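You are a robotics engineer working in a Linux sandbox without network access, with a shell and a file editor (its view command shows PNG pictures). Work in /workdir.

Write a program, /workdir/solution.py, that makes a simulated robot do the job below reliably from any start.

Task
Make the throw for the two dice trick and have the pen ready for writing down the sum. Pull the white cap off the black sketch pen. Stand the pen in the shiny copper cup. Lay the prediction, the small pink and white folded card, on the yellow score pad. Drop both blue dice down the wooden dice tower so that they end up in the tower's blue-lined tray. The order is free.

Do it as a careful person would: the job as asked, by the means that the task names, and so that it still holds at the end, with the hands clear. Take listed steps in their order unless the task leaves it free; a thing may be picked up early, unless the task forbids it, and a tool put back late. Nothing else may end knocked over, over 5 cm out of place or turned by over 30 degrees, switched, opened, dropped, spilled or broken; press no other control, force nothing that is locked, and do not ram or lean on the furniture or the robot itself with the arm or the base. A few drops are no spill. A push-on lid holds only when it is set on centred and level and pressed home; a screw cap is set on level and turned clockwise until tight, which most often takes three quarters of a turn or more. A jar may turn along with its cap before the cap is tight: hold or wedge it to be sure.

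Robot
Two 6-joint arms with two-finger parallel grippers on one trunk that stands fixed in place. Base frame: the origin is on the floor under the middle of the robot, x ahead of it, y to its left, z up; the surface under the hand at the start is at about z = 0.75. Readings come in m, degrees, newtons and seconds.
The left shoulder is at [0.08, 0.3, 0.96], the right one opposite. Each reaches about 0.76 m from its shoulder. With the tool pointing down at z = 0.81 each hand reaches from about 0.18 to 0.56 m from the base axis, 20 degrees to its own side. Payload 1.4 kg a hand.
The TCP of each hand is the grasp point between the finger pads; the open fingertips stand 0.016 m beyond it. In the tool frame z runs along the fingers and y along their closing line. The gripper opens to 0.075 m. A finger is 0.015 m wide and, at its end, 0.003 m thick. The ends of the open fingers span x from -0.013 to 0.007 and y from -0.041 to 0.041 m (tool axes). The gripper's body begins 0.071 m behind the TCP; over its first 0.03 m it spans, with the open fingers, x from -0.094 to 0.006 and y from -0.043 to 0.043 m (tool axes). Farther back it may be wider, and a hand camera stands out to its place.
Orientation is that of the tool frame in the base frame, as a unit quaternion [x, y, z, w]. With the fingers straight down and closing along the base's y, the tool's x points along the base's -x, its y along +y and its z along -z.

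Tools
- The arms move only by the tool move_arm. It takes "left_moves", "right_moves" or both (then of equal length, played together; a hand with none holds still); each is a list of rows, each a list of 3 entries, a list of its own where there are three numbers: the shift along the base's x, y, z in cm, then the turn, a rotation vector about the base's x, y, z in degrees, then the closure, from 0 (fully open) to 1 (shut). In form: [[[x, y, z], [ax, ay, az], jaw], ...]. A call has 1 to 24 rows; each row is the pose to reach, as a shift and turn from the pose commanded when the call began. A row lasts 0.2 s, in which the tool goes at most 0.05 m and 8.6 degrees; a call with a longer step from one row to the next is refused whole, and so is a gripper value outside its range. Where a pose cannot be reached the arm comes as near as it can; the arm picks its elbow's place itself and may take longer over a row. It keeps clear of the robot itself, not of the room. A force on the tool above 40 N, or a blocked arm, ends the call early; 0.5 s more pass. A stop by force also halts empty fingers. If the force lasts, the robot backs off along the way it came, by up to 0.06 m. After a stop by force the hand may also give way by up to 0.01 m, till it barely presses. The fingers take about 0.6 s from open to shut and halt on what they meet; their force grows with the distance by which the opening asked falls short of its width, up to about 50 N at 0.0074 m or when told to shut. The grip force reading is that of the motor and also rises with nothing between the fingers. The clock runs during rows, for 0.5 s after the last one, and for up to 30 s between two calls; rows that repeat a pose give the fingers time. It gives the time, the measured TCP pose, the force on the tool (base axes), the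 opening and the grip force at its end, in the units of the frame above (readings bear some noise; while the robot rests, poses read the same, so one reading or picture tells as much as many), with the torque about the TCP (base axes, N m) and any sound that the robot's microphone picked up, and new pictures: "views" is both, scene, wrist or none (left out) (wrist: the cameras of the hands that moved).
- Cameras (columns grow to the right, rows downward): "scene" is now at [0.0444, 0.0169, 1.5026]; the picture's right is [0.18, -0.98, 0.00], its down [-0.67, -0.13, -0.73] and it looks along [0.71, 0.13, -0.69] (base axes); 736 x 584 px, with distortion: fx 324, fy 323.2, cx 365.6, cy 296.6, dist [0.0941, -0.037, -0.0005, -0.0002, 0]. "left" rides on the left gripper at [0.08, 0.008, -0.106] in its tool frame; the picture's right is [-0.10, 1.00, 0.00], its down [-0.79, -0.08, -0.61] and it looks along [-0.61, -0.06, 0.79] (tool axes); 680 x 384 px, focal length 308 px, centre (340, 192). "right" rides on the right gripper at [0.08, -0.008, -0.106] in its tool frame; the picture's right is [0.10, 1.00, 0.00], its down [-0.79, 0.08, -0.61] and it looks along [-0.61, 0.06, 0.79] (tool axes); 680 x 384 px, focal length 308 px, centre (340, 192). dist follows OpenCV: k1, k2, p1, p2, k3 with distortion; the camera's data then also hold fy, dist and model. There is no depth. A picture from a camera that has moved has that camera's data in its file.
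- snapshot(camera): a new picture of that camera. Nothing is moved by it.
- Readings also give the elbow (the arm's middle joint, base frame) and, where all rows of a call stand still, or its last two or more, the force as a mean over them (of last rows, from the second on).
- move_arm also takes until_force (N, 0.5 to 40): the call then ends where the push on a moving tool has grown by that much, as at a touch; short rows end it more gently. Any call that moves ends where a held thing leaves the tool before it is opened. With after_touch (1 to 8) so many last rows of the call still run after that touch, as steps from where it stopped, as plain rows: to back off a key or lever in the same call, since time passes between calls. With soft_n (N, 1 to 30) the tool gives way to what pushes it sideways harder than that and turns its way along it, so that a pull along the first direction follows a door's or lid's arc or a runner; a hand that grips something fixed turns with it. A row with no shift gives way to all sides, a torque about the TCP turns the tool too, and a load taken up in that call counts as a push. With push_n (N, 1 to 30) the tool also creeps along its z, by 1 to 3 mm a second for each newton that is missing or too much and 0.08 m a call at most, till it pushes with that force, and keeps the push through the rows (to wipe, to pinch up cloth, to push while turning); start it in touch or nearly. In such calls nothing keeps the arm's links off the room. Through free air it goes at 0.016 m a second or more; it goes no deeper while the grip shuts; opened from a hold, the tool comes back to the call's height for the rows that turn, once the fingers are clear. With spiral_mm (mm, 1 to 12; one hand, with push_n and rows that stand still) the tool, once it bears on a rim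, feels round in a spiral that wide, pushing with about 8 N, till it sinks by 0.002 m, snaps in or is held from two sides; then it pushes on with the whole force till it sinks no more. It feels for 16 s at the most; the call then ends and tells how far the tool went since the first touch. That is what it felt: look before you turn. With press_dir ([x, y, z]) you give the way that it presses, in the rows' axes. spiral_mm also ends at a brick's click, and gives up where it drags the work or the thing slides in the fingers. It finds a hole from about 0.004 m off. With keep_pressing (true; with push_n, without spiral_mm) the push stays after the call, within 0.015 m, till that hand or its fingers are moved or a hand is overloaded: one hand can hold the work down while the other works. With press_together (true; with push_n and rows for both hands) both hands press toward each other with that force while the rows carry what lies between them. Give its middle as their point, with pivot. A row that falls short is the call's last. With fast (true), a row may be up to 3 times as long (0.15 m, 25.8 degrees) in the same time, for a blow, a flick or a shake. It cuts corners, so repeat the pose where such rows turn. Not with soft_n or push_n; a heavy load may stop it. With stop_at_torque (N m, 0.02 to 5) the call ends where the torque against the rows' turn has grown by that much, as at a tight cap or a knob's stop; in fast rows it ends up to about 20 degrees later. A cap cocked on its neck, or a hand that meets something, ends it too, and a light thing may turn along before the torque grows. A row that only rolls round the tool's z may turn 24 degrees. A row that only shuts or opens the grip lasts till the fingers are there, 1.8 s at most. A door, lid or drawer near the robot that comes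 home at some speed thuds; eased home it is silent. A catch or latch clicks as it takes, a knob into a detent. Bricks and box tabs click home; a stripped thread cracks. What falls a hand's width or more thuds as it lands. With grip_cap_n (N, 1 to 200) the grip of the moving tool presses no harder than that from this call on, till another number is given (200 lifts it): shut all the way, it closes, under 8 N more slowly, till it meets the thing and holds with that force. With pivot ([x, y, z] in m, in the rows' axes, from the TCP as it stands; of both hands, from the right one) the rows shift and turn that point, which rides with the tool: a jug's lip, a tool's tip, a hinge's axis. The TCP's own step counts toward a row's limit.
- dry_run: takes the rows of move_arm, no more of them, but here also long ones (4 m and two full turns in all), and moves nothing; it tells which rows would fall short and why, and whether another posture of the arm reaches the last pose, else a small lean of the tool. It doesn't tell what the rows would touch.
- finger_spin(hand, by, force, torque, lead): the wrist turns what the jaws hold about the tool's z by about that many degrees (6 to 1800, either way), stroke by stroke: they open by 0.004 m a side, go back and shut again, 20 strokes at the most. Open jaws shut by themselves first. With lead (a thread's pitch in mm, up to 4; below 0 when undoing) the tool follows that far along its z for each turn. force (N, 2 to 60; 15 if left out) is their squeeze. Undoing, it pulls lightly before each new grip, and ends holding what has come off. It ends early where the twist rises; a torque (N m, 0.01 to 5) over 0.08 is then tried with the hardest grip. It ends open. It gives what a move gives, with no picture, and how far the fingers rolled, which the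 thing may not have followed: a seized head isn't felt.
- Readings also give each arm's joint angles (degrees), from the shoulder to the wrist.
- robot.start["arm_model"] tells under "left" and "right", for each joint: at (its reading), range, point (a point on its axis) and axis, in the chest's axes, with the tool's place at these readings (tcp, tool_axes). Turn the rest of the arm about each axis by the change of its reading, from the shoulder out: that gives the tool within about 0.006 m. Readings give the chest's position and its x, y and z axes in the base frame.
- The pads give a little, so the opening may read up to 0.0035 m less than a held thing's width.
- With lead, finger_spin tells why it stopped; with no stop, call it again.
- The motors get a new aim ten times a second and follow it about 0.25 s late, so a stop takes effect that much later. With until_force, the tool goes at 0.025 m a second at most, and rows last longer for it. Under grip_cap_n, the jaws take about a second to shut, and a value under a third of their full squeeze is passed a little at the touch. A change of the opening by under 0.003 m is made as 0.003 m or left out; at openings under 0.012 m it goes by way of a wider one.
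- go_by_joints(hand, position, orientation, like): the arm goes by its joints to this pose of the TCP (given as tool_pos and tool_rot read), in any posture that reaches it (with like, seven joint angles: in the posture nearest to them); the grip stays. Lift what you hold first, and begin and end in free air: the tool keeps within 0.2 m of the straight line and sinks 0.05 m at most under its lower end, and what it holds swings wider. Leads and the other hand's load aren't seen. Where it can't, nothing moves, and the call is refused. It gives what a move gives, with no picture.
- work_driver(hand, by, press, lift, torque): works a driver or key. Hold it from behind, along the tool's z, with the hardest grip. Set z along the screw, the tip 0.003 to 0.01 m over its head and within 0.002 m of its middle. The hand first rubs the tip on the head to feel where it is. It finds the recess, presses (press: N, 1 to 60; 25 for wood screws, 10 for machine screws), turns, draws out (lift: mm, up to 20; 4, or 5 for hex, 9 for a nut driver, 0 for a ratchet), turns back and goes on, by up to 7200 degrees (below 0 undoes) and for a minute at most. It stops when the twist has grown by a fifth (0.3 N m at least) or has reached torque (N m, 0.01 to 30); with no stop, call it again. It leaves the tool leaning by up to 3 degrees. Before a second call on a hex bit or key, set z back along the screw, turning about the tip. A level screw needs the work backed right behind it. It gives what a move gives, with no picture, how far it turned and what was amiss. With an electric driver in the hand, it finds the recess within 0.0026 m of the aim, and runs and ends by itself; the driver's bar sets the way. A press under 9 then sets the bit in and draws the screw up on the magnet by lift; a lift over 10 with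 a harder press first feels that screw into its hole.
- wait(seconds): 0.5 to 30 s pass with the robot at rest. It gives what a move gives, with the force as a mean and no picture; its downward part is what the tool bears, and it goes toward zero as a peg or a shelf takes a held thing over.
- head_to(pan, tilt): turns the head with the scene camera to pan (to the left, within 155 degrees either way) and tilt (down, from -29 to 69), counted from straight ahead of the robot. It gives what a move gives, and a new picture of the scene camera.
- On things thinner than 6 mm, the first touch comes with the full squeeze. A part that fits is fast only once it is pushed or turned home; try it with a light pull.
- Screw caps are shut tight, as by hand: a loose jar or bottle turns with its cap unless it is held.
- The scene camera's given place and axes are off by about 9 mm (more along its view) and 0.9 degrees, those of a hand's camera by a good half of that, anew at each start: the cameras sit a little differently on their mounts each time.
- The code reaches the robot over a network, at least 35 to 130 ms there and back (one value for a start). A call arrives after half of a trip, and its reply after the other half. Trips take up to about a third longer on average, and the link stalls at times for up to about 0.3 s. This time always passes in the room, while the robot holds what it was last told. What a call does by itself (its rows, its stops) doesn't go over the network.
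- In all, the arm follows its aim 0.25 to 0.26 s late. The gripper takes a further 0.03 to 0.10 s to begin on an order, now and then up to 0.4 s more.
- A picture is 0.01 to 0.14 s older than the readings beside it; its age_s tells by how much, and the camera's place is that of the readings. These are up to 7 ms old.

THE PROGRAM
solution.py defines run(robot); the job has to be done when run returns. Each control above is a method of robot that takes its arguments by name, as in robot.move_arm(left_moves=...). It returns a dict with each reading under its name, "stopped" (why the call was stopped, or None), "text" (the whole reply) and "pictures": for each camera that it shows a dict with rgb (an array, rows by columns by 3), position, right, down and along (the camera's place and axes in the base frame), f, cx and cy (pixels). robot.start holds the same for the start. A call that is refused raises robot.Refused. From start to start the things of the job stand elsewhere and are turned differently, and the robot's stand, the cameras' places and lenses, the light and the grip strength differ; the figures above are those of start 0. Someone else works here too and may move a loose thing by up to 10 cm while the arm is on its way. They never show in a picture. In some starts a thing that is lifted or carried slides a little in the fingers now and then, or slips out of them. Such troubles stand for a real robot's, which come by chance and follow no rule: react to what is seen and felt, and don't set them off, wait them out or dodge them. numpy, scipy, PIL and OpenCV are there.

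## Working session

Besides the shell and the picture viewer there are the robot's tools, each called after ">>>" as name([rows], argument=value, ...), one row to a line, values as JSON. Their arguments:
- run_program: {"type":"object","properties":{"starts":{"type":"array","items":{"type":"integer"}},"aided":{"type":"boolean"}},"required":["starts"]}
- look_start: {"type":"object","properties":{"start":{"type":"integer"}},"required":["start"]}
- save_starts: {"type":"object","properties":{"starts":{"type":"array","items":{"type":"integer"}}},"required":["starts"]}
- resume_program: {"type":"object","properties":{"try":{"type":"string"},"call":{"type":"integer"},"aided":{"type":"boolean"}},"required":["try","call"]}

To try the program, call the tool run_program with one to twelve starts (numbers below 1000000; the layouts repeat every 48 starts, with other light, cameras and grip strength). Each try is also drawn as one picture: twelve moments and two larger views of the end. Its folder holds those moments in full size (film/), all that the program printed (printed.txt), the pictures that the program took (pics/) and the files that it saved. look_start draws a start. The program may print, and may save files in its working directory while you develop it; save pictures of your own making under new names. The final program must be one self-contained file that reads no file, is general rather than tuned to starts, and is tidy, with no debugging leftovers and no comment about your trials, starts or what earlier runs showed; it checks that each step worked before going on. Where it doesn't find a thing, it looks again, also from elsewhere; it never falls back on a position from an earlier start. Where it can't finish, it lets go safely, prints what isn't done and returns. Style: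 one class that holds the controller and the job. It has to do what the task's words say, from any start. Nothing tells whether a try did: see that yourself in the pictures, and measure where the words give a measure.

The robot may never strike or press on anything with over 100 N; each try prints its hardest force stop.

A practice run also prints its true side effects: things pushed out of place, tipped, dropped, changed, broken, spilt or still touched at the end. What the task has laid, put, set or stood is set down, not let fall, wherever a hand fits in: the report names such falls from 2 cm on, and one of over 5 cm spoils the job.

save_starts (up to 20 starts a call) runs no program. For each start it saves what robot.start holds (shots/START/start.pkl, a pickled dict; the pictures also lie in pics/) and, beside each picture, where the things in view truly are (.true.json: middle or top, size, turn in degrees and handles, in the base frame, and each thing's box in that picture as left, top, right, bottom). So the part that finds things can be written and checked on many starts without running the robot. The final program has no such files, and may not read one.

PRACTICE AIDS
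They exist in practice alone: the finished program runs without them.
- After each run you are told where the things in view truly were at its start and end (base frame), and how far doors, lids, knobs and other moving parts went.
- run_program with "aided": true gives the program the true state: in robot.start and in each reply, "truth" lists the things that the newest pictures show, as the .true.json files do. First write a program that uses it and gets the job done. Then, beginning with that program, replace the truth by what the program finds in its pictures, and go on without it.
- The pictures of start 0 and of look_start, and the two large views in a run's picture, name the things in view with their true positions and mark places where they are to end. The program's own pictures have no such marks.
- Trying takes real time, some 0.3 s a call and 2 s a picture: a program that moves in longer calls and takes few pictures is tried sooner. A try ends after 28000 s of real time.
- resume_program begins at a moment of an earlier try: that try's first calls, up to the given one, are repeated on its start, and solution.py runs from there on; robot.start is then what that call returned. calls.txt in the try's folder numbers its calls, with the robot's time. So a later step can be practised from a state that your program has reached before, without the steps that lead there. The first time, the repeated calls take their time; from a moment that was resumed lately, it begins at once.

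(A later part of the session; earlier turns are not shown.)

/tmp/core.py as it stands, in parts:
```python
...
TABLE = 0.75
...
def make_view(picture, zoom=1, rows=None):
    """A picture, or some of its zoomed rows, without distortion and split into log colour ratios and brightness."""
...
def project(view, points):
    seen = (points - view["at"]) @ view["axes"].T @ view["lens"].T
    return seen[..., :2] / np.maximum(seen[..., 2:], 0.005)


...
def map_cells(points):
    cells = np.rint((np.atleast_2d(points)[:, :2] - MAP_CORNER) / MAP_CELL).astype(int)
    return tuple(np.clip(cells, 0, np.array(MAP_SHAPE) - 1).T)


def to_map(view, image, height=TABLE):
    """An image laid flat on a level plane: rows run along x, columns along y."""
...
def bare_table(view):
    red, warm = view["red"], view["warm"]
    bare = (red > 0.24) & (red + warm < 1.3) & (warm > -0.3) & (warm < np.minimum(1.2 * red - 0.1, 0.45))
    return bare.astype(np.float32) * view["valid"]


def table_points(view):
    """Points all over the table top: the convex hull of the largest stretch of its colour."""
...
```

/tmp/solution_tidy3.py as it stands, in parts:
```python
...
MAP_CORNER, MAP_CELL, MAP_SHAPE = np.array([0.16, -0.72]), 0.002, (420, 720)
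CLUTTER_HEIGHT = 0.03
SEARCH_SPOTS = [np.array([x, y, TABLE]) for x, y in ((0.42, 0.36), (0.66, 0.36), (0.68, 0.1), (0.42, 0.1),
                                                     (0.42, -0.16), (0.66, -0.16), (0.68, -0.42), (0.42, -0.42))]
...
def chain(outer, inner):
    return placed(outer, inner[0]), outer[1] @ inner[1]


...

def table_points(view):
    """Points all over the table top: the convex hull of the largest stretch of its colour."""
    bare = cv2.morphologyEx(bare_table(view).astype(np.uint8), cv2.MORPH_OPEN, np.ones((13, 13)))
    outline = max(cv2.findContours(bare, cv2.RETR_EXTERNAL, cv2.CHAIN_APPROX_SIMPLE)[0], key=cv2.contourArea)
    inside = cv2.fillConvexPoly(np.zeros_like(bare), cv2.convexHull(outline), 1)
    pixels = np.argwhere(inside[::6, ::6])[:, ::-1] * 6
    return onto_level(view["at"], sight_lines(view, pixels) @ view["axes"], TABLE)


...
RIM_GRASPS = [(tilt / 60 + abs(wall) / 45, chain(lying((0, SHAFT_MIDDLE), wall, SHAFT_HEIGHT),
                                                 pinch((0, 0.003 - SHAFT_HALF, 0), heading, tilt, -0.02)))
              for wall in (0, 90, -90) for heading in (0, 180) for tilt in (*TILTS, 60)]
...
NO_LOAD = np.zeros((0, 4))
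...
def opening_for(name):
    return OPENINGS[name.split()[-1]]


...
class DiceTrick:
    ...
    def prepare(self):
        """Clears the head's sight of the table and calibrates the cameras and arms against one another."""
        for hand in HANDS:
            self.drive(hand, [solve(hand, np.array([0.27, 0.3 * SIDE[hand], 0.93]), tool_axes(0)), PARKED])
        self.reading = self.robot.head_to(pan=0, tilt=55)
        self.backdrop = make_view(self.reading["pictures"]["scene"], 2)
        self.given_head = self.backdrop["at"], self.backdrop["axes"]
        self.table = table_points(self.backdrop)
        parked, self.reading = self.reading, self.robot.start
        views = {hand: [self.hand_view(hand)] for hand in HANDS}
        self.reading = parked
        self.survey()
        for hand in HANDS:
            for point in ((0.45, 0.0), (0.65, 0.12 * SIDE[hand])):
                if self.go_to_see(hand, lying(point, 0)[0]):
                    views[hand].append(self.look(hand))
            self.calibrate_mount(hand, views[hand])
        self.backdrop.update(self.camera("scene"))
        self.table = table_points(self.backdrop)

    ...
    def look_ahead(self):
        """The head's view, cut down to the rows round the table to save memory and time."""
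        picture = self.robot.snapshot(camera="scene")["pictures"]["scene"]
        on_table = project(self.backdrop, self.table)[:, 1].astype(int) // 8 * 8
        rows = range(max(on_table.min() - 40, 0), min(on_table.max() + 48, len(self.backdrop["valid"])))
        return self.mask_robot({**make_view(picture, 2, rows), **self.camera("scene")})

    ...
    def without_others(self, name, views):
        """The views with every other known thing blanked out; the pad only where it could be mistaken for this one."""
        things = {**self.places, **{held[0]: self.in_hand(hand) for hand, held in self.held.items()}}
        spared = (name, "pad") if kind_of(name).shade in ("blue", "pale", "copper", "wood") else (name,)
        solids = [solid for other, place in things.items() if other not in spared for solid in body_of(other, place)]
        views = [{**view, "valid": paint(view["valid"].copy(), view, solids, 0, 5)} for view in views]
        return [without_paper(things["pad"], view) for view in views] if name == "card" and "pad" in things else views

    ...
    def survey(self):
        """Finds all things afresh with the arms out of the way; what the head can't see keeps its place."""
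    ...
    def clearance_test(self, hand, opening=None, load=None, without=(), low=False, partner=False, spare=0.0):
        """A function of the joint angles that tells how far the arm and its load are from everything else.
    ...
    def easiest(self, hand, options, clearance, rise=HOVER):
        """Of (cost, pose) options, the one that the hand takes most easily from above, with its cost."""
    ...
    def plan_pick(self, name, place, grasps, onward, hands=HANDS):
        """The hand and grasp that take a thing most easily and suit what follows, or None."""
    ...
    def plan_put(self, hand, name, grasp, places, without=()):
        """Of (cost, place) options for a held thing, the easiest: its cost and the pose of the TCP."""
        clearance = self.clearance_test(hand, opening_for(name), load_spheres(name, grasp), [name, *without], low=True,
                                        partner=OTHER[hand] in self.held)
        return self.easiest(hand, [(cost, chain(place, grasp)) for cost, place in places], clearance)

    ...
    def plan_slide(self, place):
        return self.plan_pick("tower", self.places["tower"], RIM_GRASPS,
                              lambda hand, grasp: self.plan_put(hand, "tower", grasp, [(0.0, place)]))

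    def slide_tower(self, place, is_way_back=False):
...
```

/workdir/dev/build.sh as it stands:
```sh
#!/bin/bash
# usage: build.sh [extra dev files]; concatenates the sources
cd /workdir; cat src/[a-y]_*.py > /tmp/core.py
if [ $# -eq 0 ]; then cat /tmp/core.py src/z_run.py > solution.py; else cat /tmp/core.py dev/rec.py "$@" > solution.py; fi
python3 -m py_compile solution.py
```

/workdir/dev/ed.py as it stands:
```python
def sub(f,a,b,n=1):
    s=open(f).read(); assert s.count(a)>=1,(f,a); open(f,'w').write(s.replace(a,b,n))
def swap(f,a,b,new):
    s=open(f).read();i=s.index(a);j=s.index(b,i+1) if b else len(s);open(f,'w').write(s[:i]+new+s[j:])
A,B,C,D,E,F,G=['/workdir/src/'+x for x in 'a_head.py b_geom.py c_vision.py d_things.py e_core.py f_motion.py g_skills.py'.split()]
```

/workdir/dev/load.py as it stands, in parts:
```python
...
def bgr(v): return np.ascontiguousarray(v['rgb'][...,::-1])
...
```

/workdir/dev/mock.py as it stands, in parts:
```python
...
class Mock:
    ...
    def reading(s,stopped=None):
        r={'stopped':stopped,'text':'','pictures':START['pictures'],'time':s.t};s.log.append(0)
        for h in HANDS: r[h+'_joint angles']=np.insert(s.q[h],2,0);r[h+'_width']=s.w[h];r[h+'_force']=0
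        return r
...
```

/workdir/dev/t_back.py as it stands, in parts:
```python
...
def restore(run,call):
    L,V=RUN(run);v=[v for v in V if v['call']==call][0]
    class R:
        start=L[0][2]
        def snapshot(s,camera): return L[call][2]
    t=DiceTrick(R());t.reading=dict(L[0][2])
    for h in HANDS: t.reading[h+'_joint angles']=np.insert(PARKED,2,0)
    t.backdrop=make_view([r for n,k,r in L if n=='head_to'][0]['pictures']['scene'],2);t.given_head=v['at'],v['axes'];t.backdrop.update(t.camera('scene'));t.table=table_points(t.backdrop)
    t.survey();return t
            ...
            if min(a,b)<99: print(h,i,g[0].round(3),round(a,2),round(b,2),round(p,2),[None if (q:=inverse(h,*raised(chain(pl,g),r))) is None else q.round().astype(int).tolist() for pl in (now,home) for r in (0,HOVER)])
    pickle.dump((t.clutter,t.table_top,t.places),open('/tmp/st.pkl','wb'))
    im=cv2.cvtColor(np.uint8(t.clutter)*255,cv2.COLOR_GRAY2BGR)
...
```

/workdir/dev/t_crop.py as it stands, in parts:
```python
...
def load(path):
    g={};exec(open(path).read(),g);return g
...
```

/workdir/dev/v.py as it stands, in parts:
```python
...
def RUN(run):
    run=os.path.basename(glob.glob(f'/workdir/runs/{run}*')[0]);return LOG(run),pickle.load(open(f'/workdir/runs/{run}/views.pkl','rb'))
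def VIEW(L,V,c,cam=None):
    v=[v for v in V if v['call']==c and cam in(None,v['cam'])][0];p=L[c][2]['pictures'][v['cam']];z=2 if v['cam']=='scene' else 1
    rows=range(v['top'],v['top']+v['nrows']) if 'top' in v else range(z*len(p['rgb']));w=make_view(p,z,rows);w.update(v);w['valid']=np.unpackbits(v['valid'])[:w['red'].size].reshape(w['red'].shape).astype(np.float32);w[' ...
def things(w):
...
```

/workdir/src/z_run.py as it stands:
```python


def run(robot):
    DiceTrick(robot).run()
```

View /workdir/view/a.png

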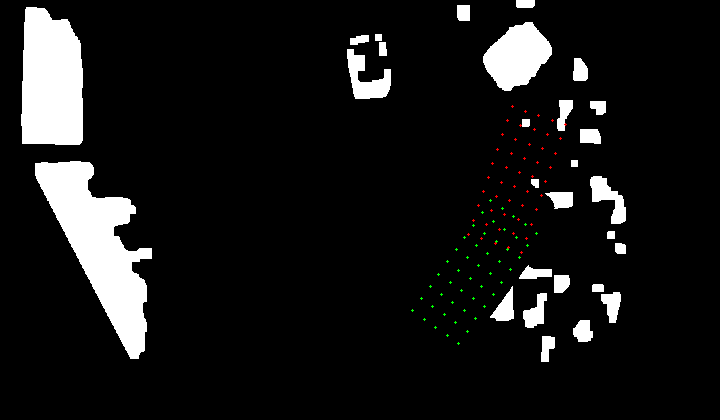

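```bash
cd /workdir; cat > dev/t_clut.py <<'E'
exec(open('/workdir/dev/v.py').read().split("if __name__")[0])
L,V=RUN('061_start33631');w=VIEW(L,V,178,'scene')
g=lambda a:cv2.cvtColor(np.uint8(np.clip(a,0,1)*255),cv2.COLOR_GRAY2BGR)
s=np.s_[:,600:1400]
cv2.imwrite('view/a.png',np.vstack([np.hstack([bgr(w)[s],g(bare_table(w))[s]]),np.hstack([g(w['red'])[s],g(w['warm']+.4)[s]])]))
for p in ((.5,-.42),(.6,-.42),(.75,-.4),(.6,0),(.4,-.36)):
    u=project(w,np.array([*p,TABLE])).astype(int);q=np.s_[u[1]-8:u[1]+8,u[0]-8:u[0]+8];print(p,[(k,w[k][q].mean().round(2),w[k][q].std().round(2)) for k in('red','warm','light')])
E
python3 dev/t_clut.py
```

```text
(0.5, -0.42) [('red', np.float32(0.32), np.float32(0.03)), ('warm', np.float32(0.05), np.float32(0.01)), ('light', np.float32(44.65), np.float32(1.28))]
(0.6, -0.42) [('red', np.float32(0.23), np.float32(0.01)), ('warm', np.float32(0.06), np.float32(0.02)), ('light', np.float32(58.32), np.float32(2.26))]
(0.75, -0.4) [('red', np.float32(0.24), np.float32(0.02)), ('warm', np.float32(0.06), np.float32(0.01)), ('light', np.float32(57.18), np.float32(2.15))]
(0.6, 0) [('red', np.float32(0.38), np.float32(0.05)), ('warm', np.float32(-0.0), np.float32(0.01)), ('light', np.float32(57.51), np.float32(3.87))]
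(0.4, -0.36) [('red', np.float32(0.23), np.float32(0.02)), ('warm', np.float32(0.07), np.float32(0.02)), ('light', np.float32(35.99), np.float32(2.12))]
```

View /workdir/view/a.png

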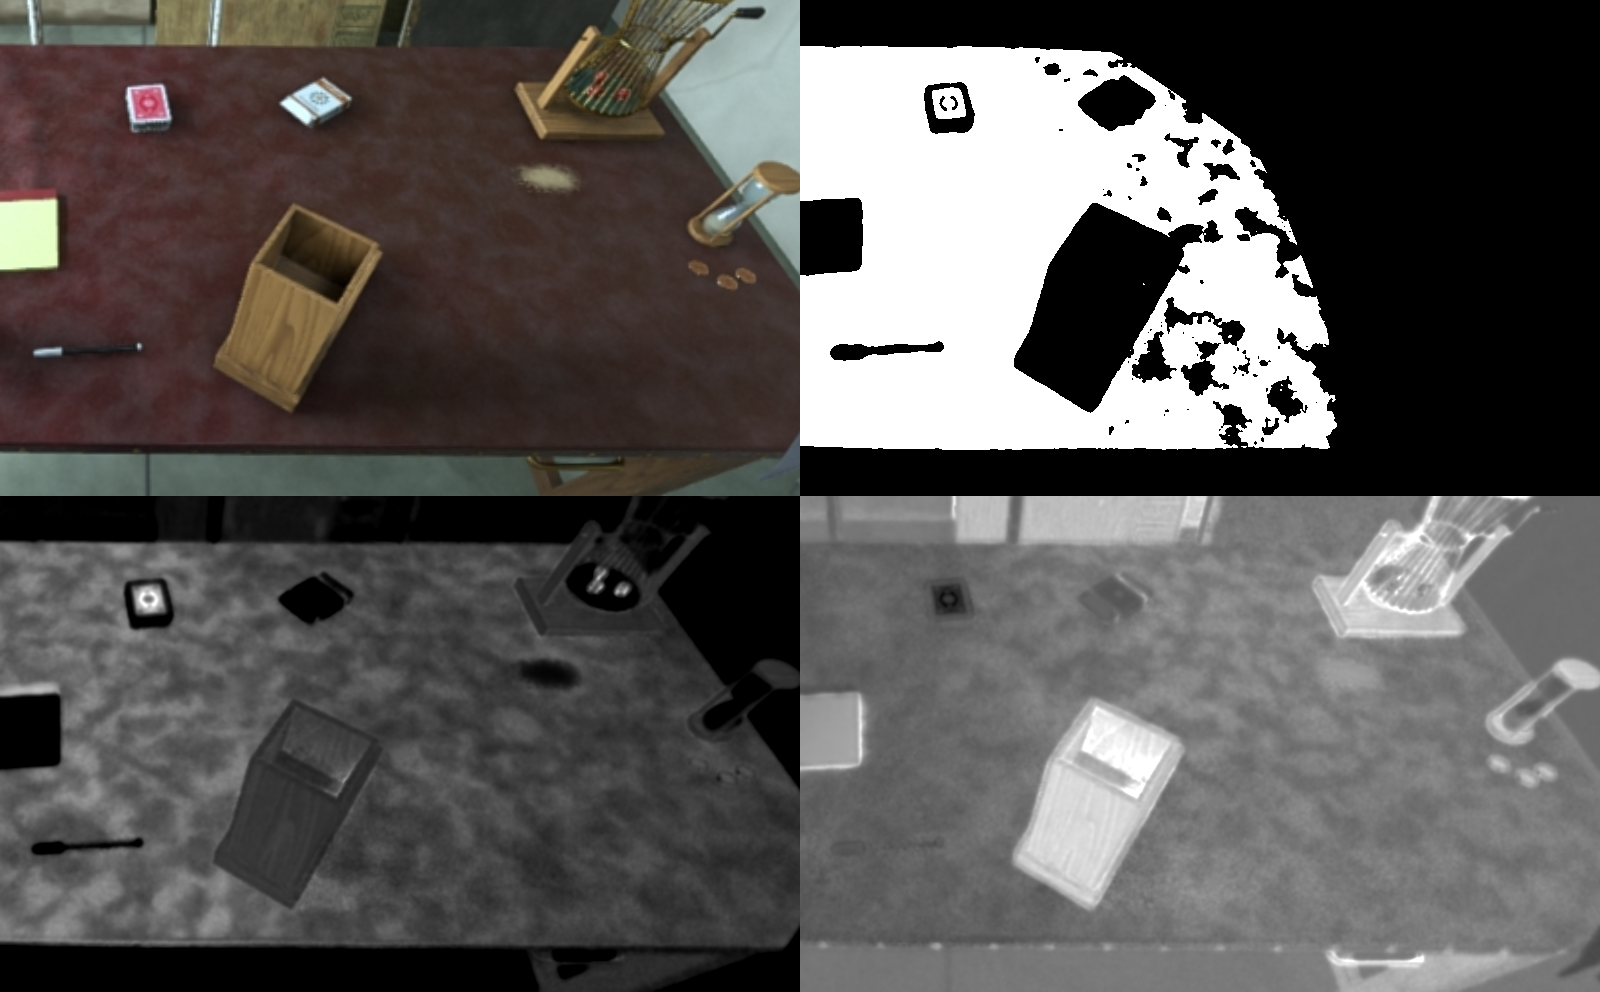

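```bash
cd /workdir; cat > dev/t_cast.py <<'E'
exec(open('/workdir/dev/load.py').read().split('RUNS=')[0])
import json
def pic(f): return {**json.load(open(f[:-4]+'.json')),'rgb':cv2.imread(f)[...,::-1]}
seen={}
for d in sorted(glob.glob('/workdir/runs/0[3-6]*_start*')):
    f=sorted(glob.glob(d+'/pics/*_scene.png'))
    if len(f)>2 and os.path.basename(f[1])[:3] in('004','005','003'): seen[int(d.split('start')[1].split('_')[0])]=f[1]
out=[]
for s,f in seen.items():
    v=make_view(pic(f),1)
    if abs(v['axes'][2][2]+.819)>.03: continue
    R,W=to_map(v,v['red']),to_map(v,v['warm']);b=bare_table(v)>0
    def reg(M,x0,x1,y0,y1):
        (a,c),(bb,dd)=map_cells(np.array([[x0,y0,0],[x1,y1,0]]));return M[a:c,bb:dd]
    r,w=reg(R,.36,.46,-.62,-.48).ravel(),reg(W,.36,.46,-.62,-.48).ravel()
    t=table_points(v)
    out.append((np.median(v['red'][b]),np.percentile(r,5),np.median(r),np.median(w),np.median(reg(R,.4,.7,-.05,.05)),t[t[:,0]>.72,1].min(),s,f))
out.sort(key=lambda o:o[1]);print(len(out))
for o in out[:14]+out[-3:]: print(np.round(o[:6],2),o[6])
A=np.array([o[:6] for o in out]);print(np.percentile(A[:,0]-A[:,1],[0,10,50,90,100]),np.percentile(A[:,1]/A[:,0],[0,10,50,90,100]),np.percentile(A[:,0],[0,10,50,90,100]))
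pickle.dump(out,open('/tmp/cast.pkl','wb'))
E
python3 dev/t_cast.py; grep -n "bare_table" src/*.py
```

```text
168
[ 0.34  0.18  0.24  0.07  0.38 -0.43] 33631
[ 0.39  0.23  0.31  0.18  0.46 -0.93] 19205
[ 0.36  0.24  0.3   0.14  0.42 -0.89] 44
[ 0.4   0.24  0.32  0.15  0.46 -0.95] 14405
[ 0.38  0.24  0.31  0.16  0.43 -0.83] 4818
[ 0.38  0.24  0.31  0.19  0.45 -0.88] 33632
[ 0.41  0.26  0.32  0.13  0.47 -0.92] 28802
[ 0.39  0.26  0.31  0.12  0.43 -0.89] 9612
[ 0.42  0.26  0.33  0.2   0.47 -0.94] 24044
[ 0.41  0.28  0.35  0.18  0.45 -0.9 ] 24071
[ 0.39  0.28  0.33  0.18  0.45 -0.87] 972
[ 0.4   0.28  0.35  0.16  0.46 -0.89] 14471
[ 0.41  0.28  0.34  0.19  0.48 -0.95] 31
[ 0.4   0.29  0.35  0.18  0.46 -0.85] 4809
[ 0.58  0.43  0.49  0.3   0.63 -0.91] 9611
[ 0.51  0.44  0.5   0.36  0.57 -0.84] 4816
[ 0.49  0.44  0.5   0.32  0.53 -0.83] 19215
[0.0471 0.0886 0.1162 0.1447 0.1693] [0.5374 0.6819 0.7432 0.8024 0.9038] [0.3381 0.4036 0.4541 0.5059 0.5835]
src/c_vision.py:86:def bare_table(view):
src/c_vision.py:94:    bare = cv2.morphologyEx(bare_table(view).astype(np.uint8), cv2.MORPH_OPEN, np.ones((13, 13)))
src/c_vision.py:103:    known = to_map(view, cv2.erode(bare_table(view), np.ones((9, 9)))) > 0.99
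src/d_things.py:80:        bare = bare_table(view)
src/e_core.py:223:        bare, seen = to_map(view, bare_table(view)) > 0.5, to_map(view, view["valid"]) > 0.5
```

```bash
cd /workdir; python3 - <<'E'
exec(open('/workdir/dev/ed.py').read())
sub(C,'''def table_points(view):''','''def head_view(picture, rows=None):
    """The head's picture, enlarged, and rid of a green cast that would make the table look grey."""
    view = make_view(picture, 2, rows)
    view["red"] += max(TABLE_RED - np.median(view["red"][bare_table(view) > 0]), 0)
    return view


def table_points(view):''')
sub(A,'''CLUTTER_HEIGHT = 0.03
''','''TABLE_RED, CLUTTER_HEIGHT = 0.42, 0.03
''')
sub(E,'make_view(self.reading["pictures"]["scene"], 2)','head_view(self.reading["pictures"]["scene"])')
sub(E,'make_view(picture, 2, rows)','head_view(picture, rows)')
sub(G,'''        return self.plan_pick("tower", self.places["tower"], RIM_GRASPS,
                              lambda hand, grasp: self.plan_put(hand, "tower", grasp, [(0.0, place)]))
''','''        def plan_arrival(hand, grasp):
            clearance = self.clearance_test(hand, opening_for("tower"), NO_LOAD, ["tower"])
            return self.easiest(hand, [(0.0, chain(place, grasp))], clearance)

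        return self.plan_pick("tower", self.places["tower"], RIM_GRASPS, plan_arrival)
''')
sub('/workdir/dev/v.py',"w=make_view(p,z,rows);","w=head_view(p,rows) if z==2 else make_view(p);")
sub('/workdir/dev/t_back.py',"make_view([r for n,k,r in L if n=='head_to'][0]['pictures']['scene'],2)","head_view([r for n,k,r in L if n=='head_to'][0]['pictures']['scene'])")
sub('/workdir/dev/t_back.py',"    pickle.dump((t.cl","    print('PLAN',t.plan_slide(home))\n    pickle.dump((t.cl")
E
dev/build.sh; awk 'length>120' solution.py; python3 dev/t_back.py | grep -A3 PLAN
cat > dev/t_cast2.py <<'E'
import json,glob,sys,time,pickle
def load(path):
    g={};exec(open(path).read(),g);return g
import numpy as np,cv2
mods={k:load(p) for k,p in (('old','/tmp/solution_tidy3.py'),('new','/workdir/solution.py'))}
S=pickle.load(open('/workdir/shots/1/start.pkl','rb'))
def pic(f): return {**json.load(open(f[:-4]+'.json')),'rgb':cv2.imread(f)[...,::-1]}
for o in sorted(pickle.load(open('/tmp/cast.pkl','rb')))[:14][int(sys.argv[1])::2]:
    fs=sorted(glob.glob(o[7].rsplit('/',1)[0]+'/*_scene.png'));out={}
    for k,g in mods.items():
        class R:
            start=S
            def snapshot(s,camera): return {'pictures':{'scene':s.p}}
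        r=R();t=g['DiceTrick'](r);t.reading=dict(S)
        for h in('left','right'): t.reading[h+'_joint angles']=np.insert(g['PARKED'],2,0)
        t.backdrop=g['make_view'](pic(fs[1]),2) if k=='old' else g['head_view'](pic(fs[1]));t.given_head=t.backdrop['at'],t.backdrop['axes'];t.table=g['table_points'](t.backdrop)
        r.p=pic(fs[2]);v=t.survey();P=dict(t.places);q={n:g['likeness'](n,p,t.without_others(n,[v])) for n,p in P.items()}
        out[k]=(P,q,(t.clutter&t.work_area).sum())
    a,b=out['old'],out['new'];print(o[6],round(float(o[0]),2),a[2],b[2],' '.join(f"{n[:5]} {a[1].get(n,0):.2f}>{b[1].get(n,0):.2f}"+(f"!{np.abs(a[0][n][0]-b[0][n][0]).max():.3f}" if n in a[0] and n in b[0] and np.abs(a[0][n][0]-b[0][n][0]).max()>.003 else '') for n in {**a[0],**b[0]}),flush=True)
E
(python3 dev/t_cast2.py 0 > /tmp/c0.txt 2>&1 &); python3 dev/t_cast2.py 1 > /tmp/c1.txt 2>&1; sleep 8; cat /tmp/c0.txt /tmp/c1.txt
```

```text
PLAN ('right', (array([-0.045 ,  0.0831,  0.2264]), array([[-0.   ,  1.   ,  0.   ],
       [ 0.866,  0.   , -0.5  ],
       [-0.5  ,  0.   , -0.866]])))
33631 0.34 6665 1116 tower 0.60>0.61!0.004 cup 0.84>0.86 pad 0.94>0.93 first 0.76>0.82 secon 0.62>0.71 pen 0.58>0.61 card 0.83>0.84
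4818 0.38 1434 1193 tower 0.70>0.71 cup 0.85>0.85 pad 0.89>0.89 first 0.84>0.85!0.212 secon 0.84>0.85!0.212 pen 0.66>0.65 card 0.88>0.87
203635 0.38 4680 3014 tower 0.83>0.83 cup 0.84>0.84 pad 0.83>0.83 first 0.83>0.82 secon 0.80>0.78 pen 0.64>0.65 card 0.86>0.85
24029 0.39 1351 687 tower 0.81>0.81 cup 0.82>0.83 pad 0.87>0.87 first 0.81>0.82 secon 0.79>0.78 pen 0.61>0.62 card 0.80>0.81
972 0.39 1485 1127 tower 0.80>0.80 cup 0.83>0.83 pad 0.89>0.89 first 0.83>0.83 secon 0.80>0.78 pen 0.67>0.67 card 0.76>0.77
33622 0.4 537 524 tower 0.83>0.83 cup 0.81>0.81 pad 0.86>0.86 first 0.85>0.85 secon 0.80>0.81 pen 0.67>0.67 card 0.82>0.82
14471 0.4 832 570 tower 0.77>0.77 cup 0.81>0.81 pad 0.85>0.85 first 0.84>0.84 secon 0.82>0.81 pen 0.62>0.63 card 0.87>0.87
44 0.36 1237 558 tower 0.80>0.80 cup 0.81>0.83 pad 0.86>0.86 first 0.82>0.83 secon 0.78>0.80 pen 0.64>0.65 card 0.84>0.85
33632 0.38 1106 583 tower 0.72>0.71 cup 0.86>0.87 pad 0.88>0.88 first 0.83>0.83 secon 0.82>0.82 pen 0.64>0.64 card 0.89>0.89
19205 0.39 1400 1201 tower 0.81>0.81 cup 0.82>0.82 pad 0.83>0.83 first 0.84>0.85 secon 0.81>0.80 pen 0.65>0.65 card 0.87>0.87
9612 0.39 1323 1293 tower 0.74>0.74 cup 0.87>0.87 pad 0.89>0.89 first 0.84>0.84!0.186 secon 0.84>0.84!0.186 pen 0.68>0.68 card 0.75>0.75
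14420 0.4 2803 2194 tower 0.73>0.73 cup 0.85>0.86 pad 0.87>0.87 first 0.82>0.81!0.194 secon 0.81>0.81!0.194 pen 0.66>0.66 card 0.76>0.76
34 0.4 1877 815 tower 0.79>0.79 cup 0.84>0.84 pad 0.89>0.89 first 0.84>0.84 secon 0.80>0.81 pen 0.68>0.68 card 0.90>0.90
14405 0.4 731 628 tower 0.70>0.71 cup 0.87>0.87 pad 0.89>0.89 first 0.84>0.84 secon 0.80>0.82 pen 0.69>0.69 card 0.88>0.88
```

View /workdir/view/a.png

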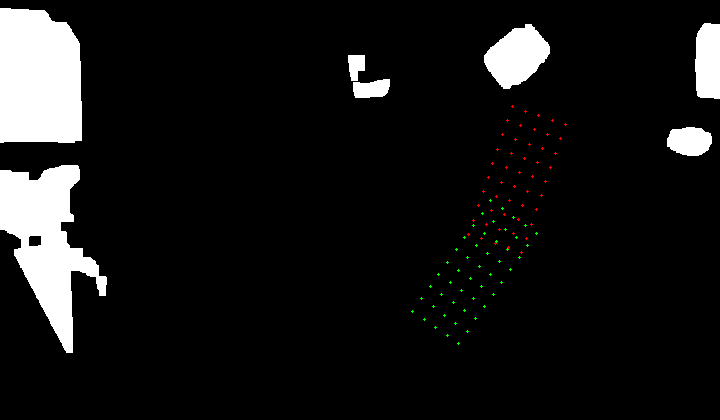

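```bash
cd /workdir; ls; wc -l solution.py; awk 'length>120' solution.py | wc -l; ls runs | tail -30; cat dev/sum.sh; cat dev/build.sh; free -m
```

```text
__pycache__
dev
pics
runs
shots
solution.py
src
start0
view
1897 solution.py
0
057_start28817
058_start33618
058_start33619
058_start33620
058_start33621
058_start33622
058_start33623
058_start33624
058_start33625
058_start33626
058_start33627
059_start33628
059_start33629
059_start33630
059_start33631
059_start33632
059_start33633
059_start33634
059_start33635
059_start33636
059_start33668
060_start33629
061_start33631
061_start33637
061_start33638
061_start33639
061_start33640
061_start33641
061_start33642
061_start33643
#!/bin/bash
# usage: sum.sh NNN ; one line of events for each start of a batch
for r in /workdir/runs/$1_*; do echo -n "${r##*start}: "; awk '/FINAL LOOKS/{exit} /> drop_die/{on=1;printf "drop %s ",$3} /> survey/{on=0} on&&/plan_guard/{split($4,a,",");printf "g%s; ",substr(a[1],2)} /> shift|> rake|> slide_tower/{printf "%s %s; ",$2,$3} /TROUBLE/{printf "%s; ",$0} /count_dice/{c=c $4} /standing_l/{s=s " " $4} END{print "| counts " c " | stand" s}' $r/dev.txt | cut -c1-600; done
#!/bin/bash
# usage: build.sh [extra dev files]; concatenates the sources
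cd /workdir; cat src/[a-y]_*.py > /tmp/core.py
if [ $# -eq 0 ]; then cat /tmp/core.py src/z_run.py > solution.py; else cat /tmp/core.py dev/rec.py "$@" > solution.py; fi
python3 -m py_compile solution.py
               total        used        free      shared  buff/cache   available
Mem:            3984         345        3253          13         636        3638
Swap:              0           0           0
```

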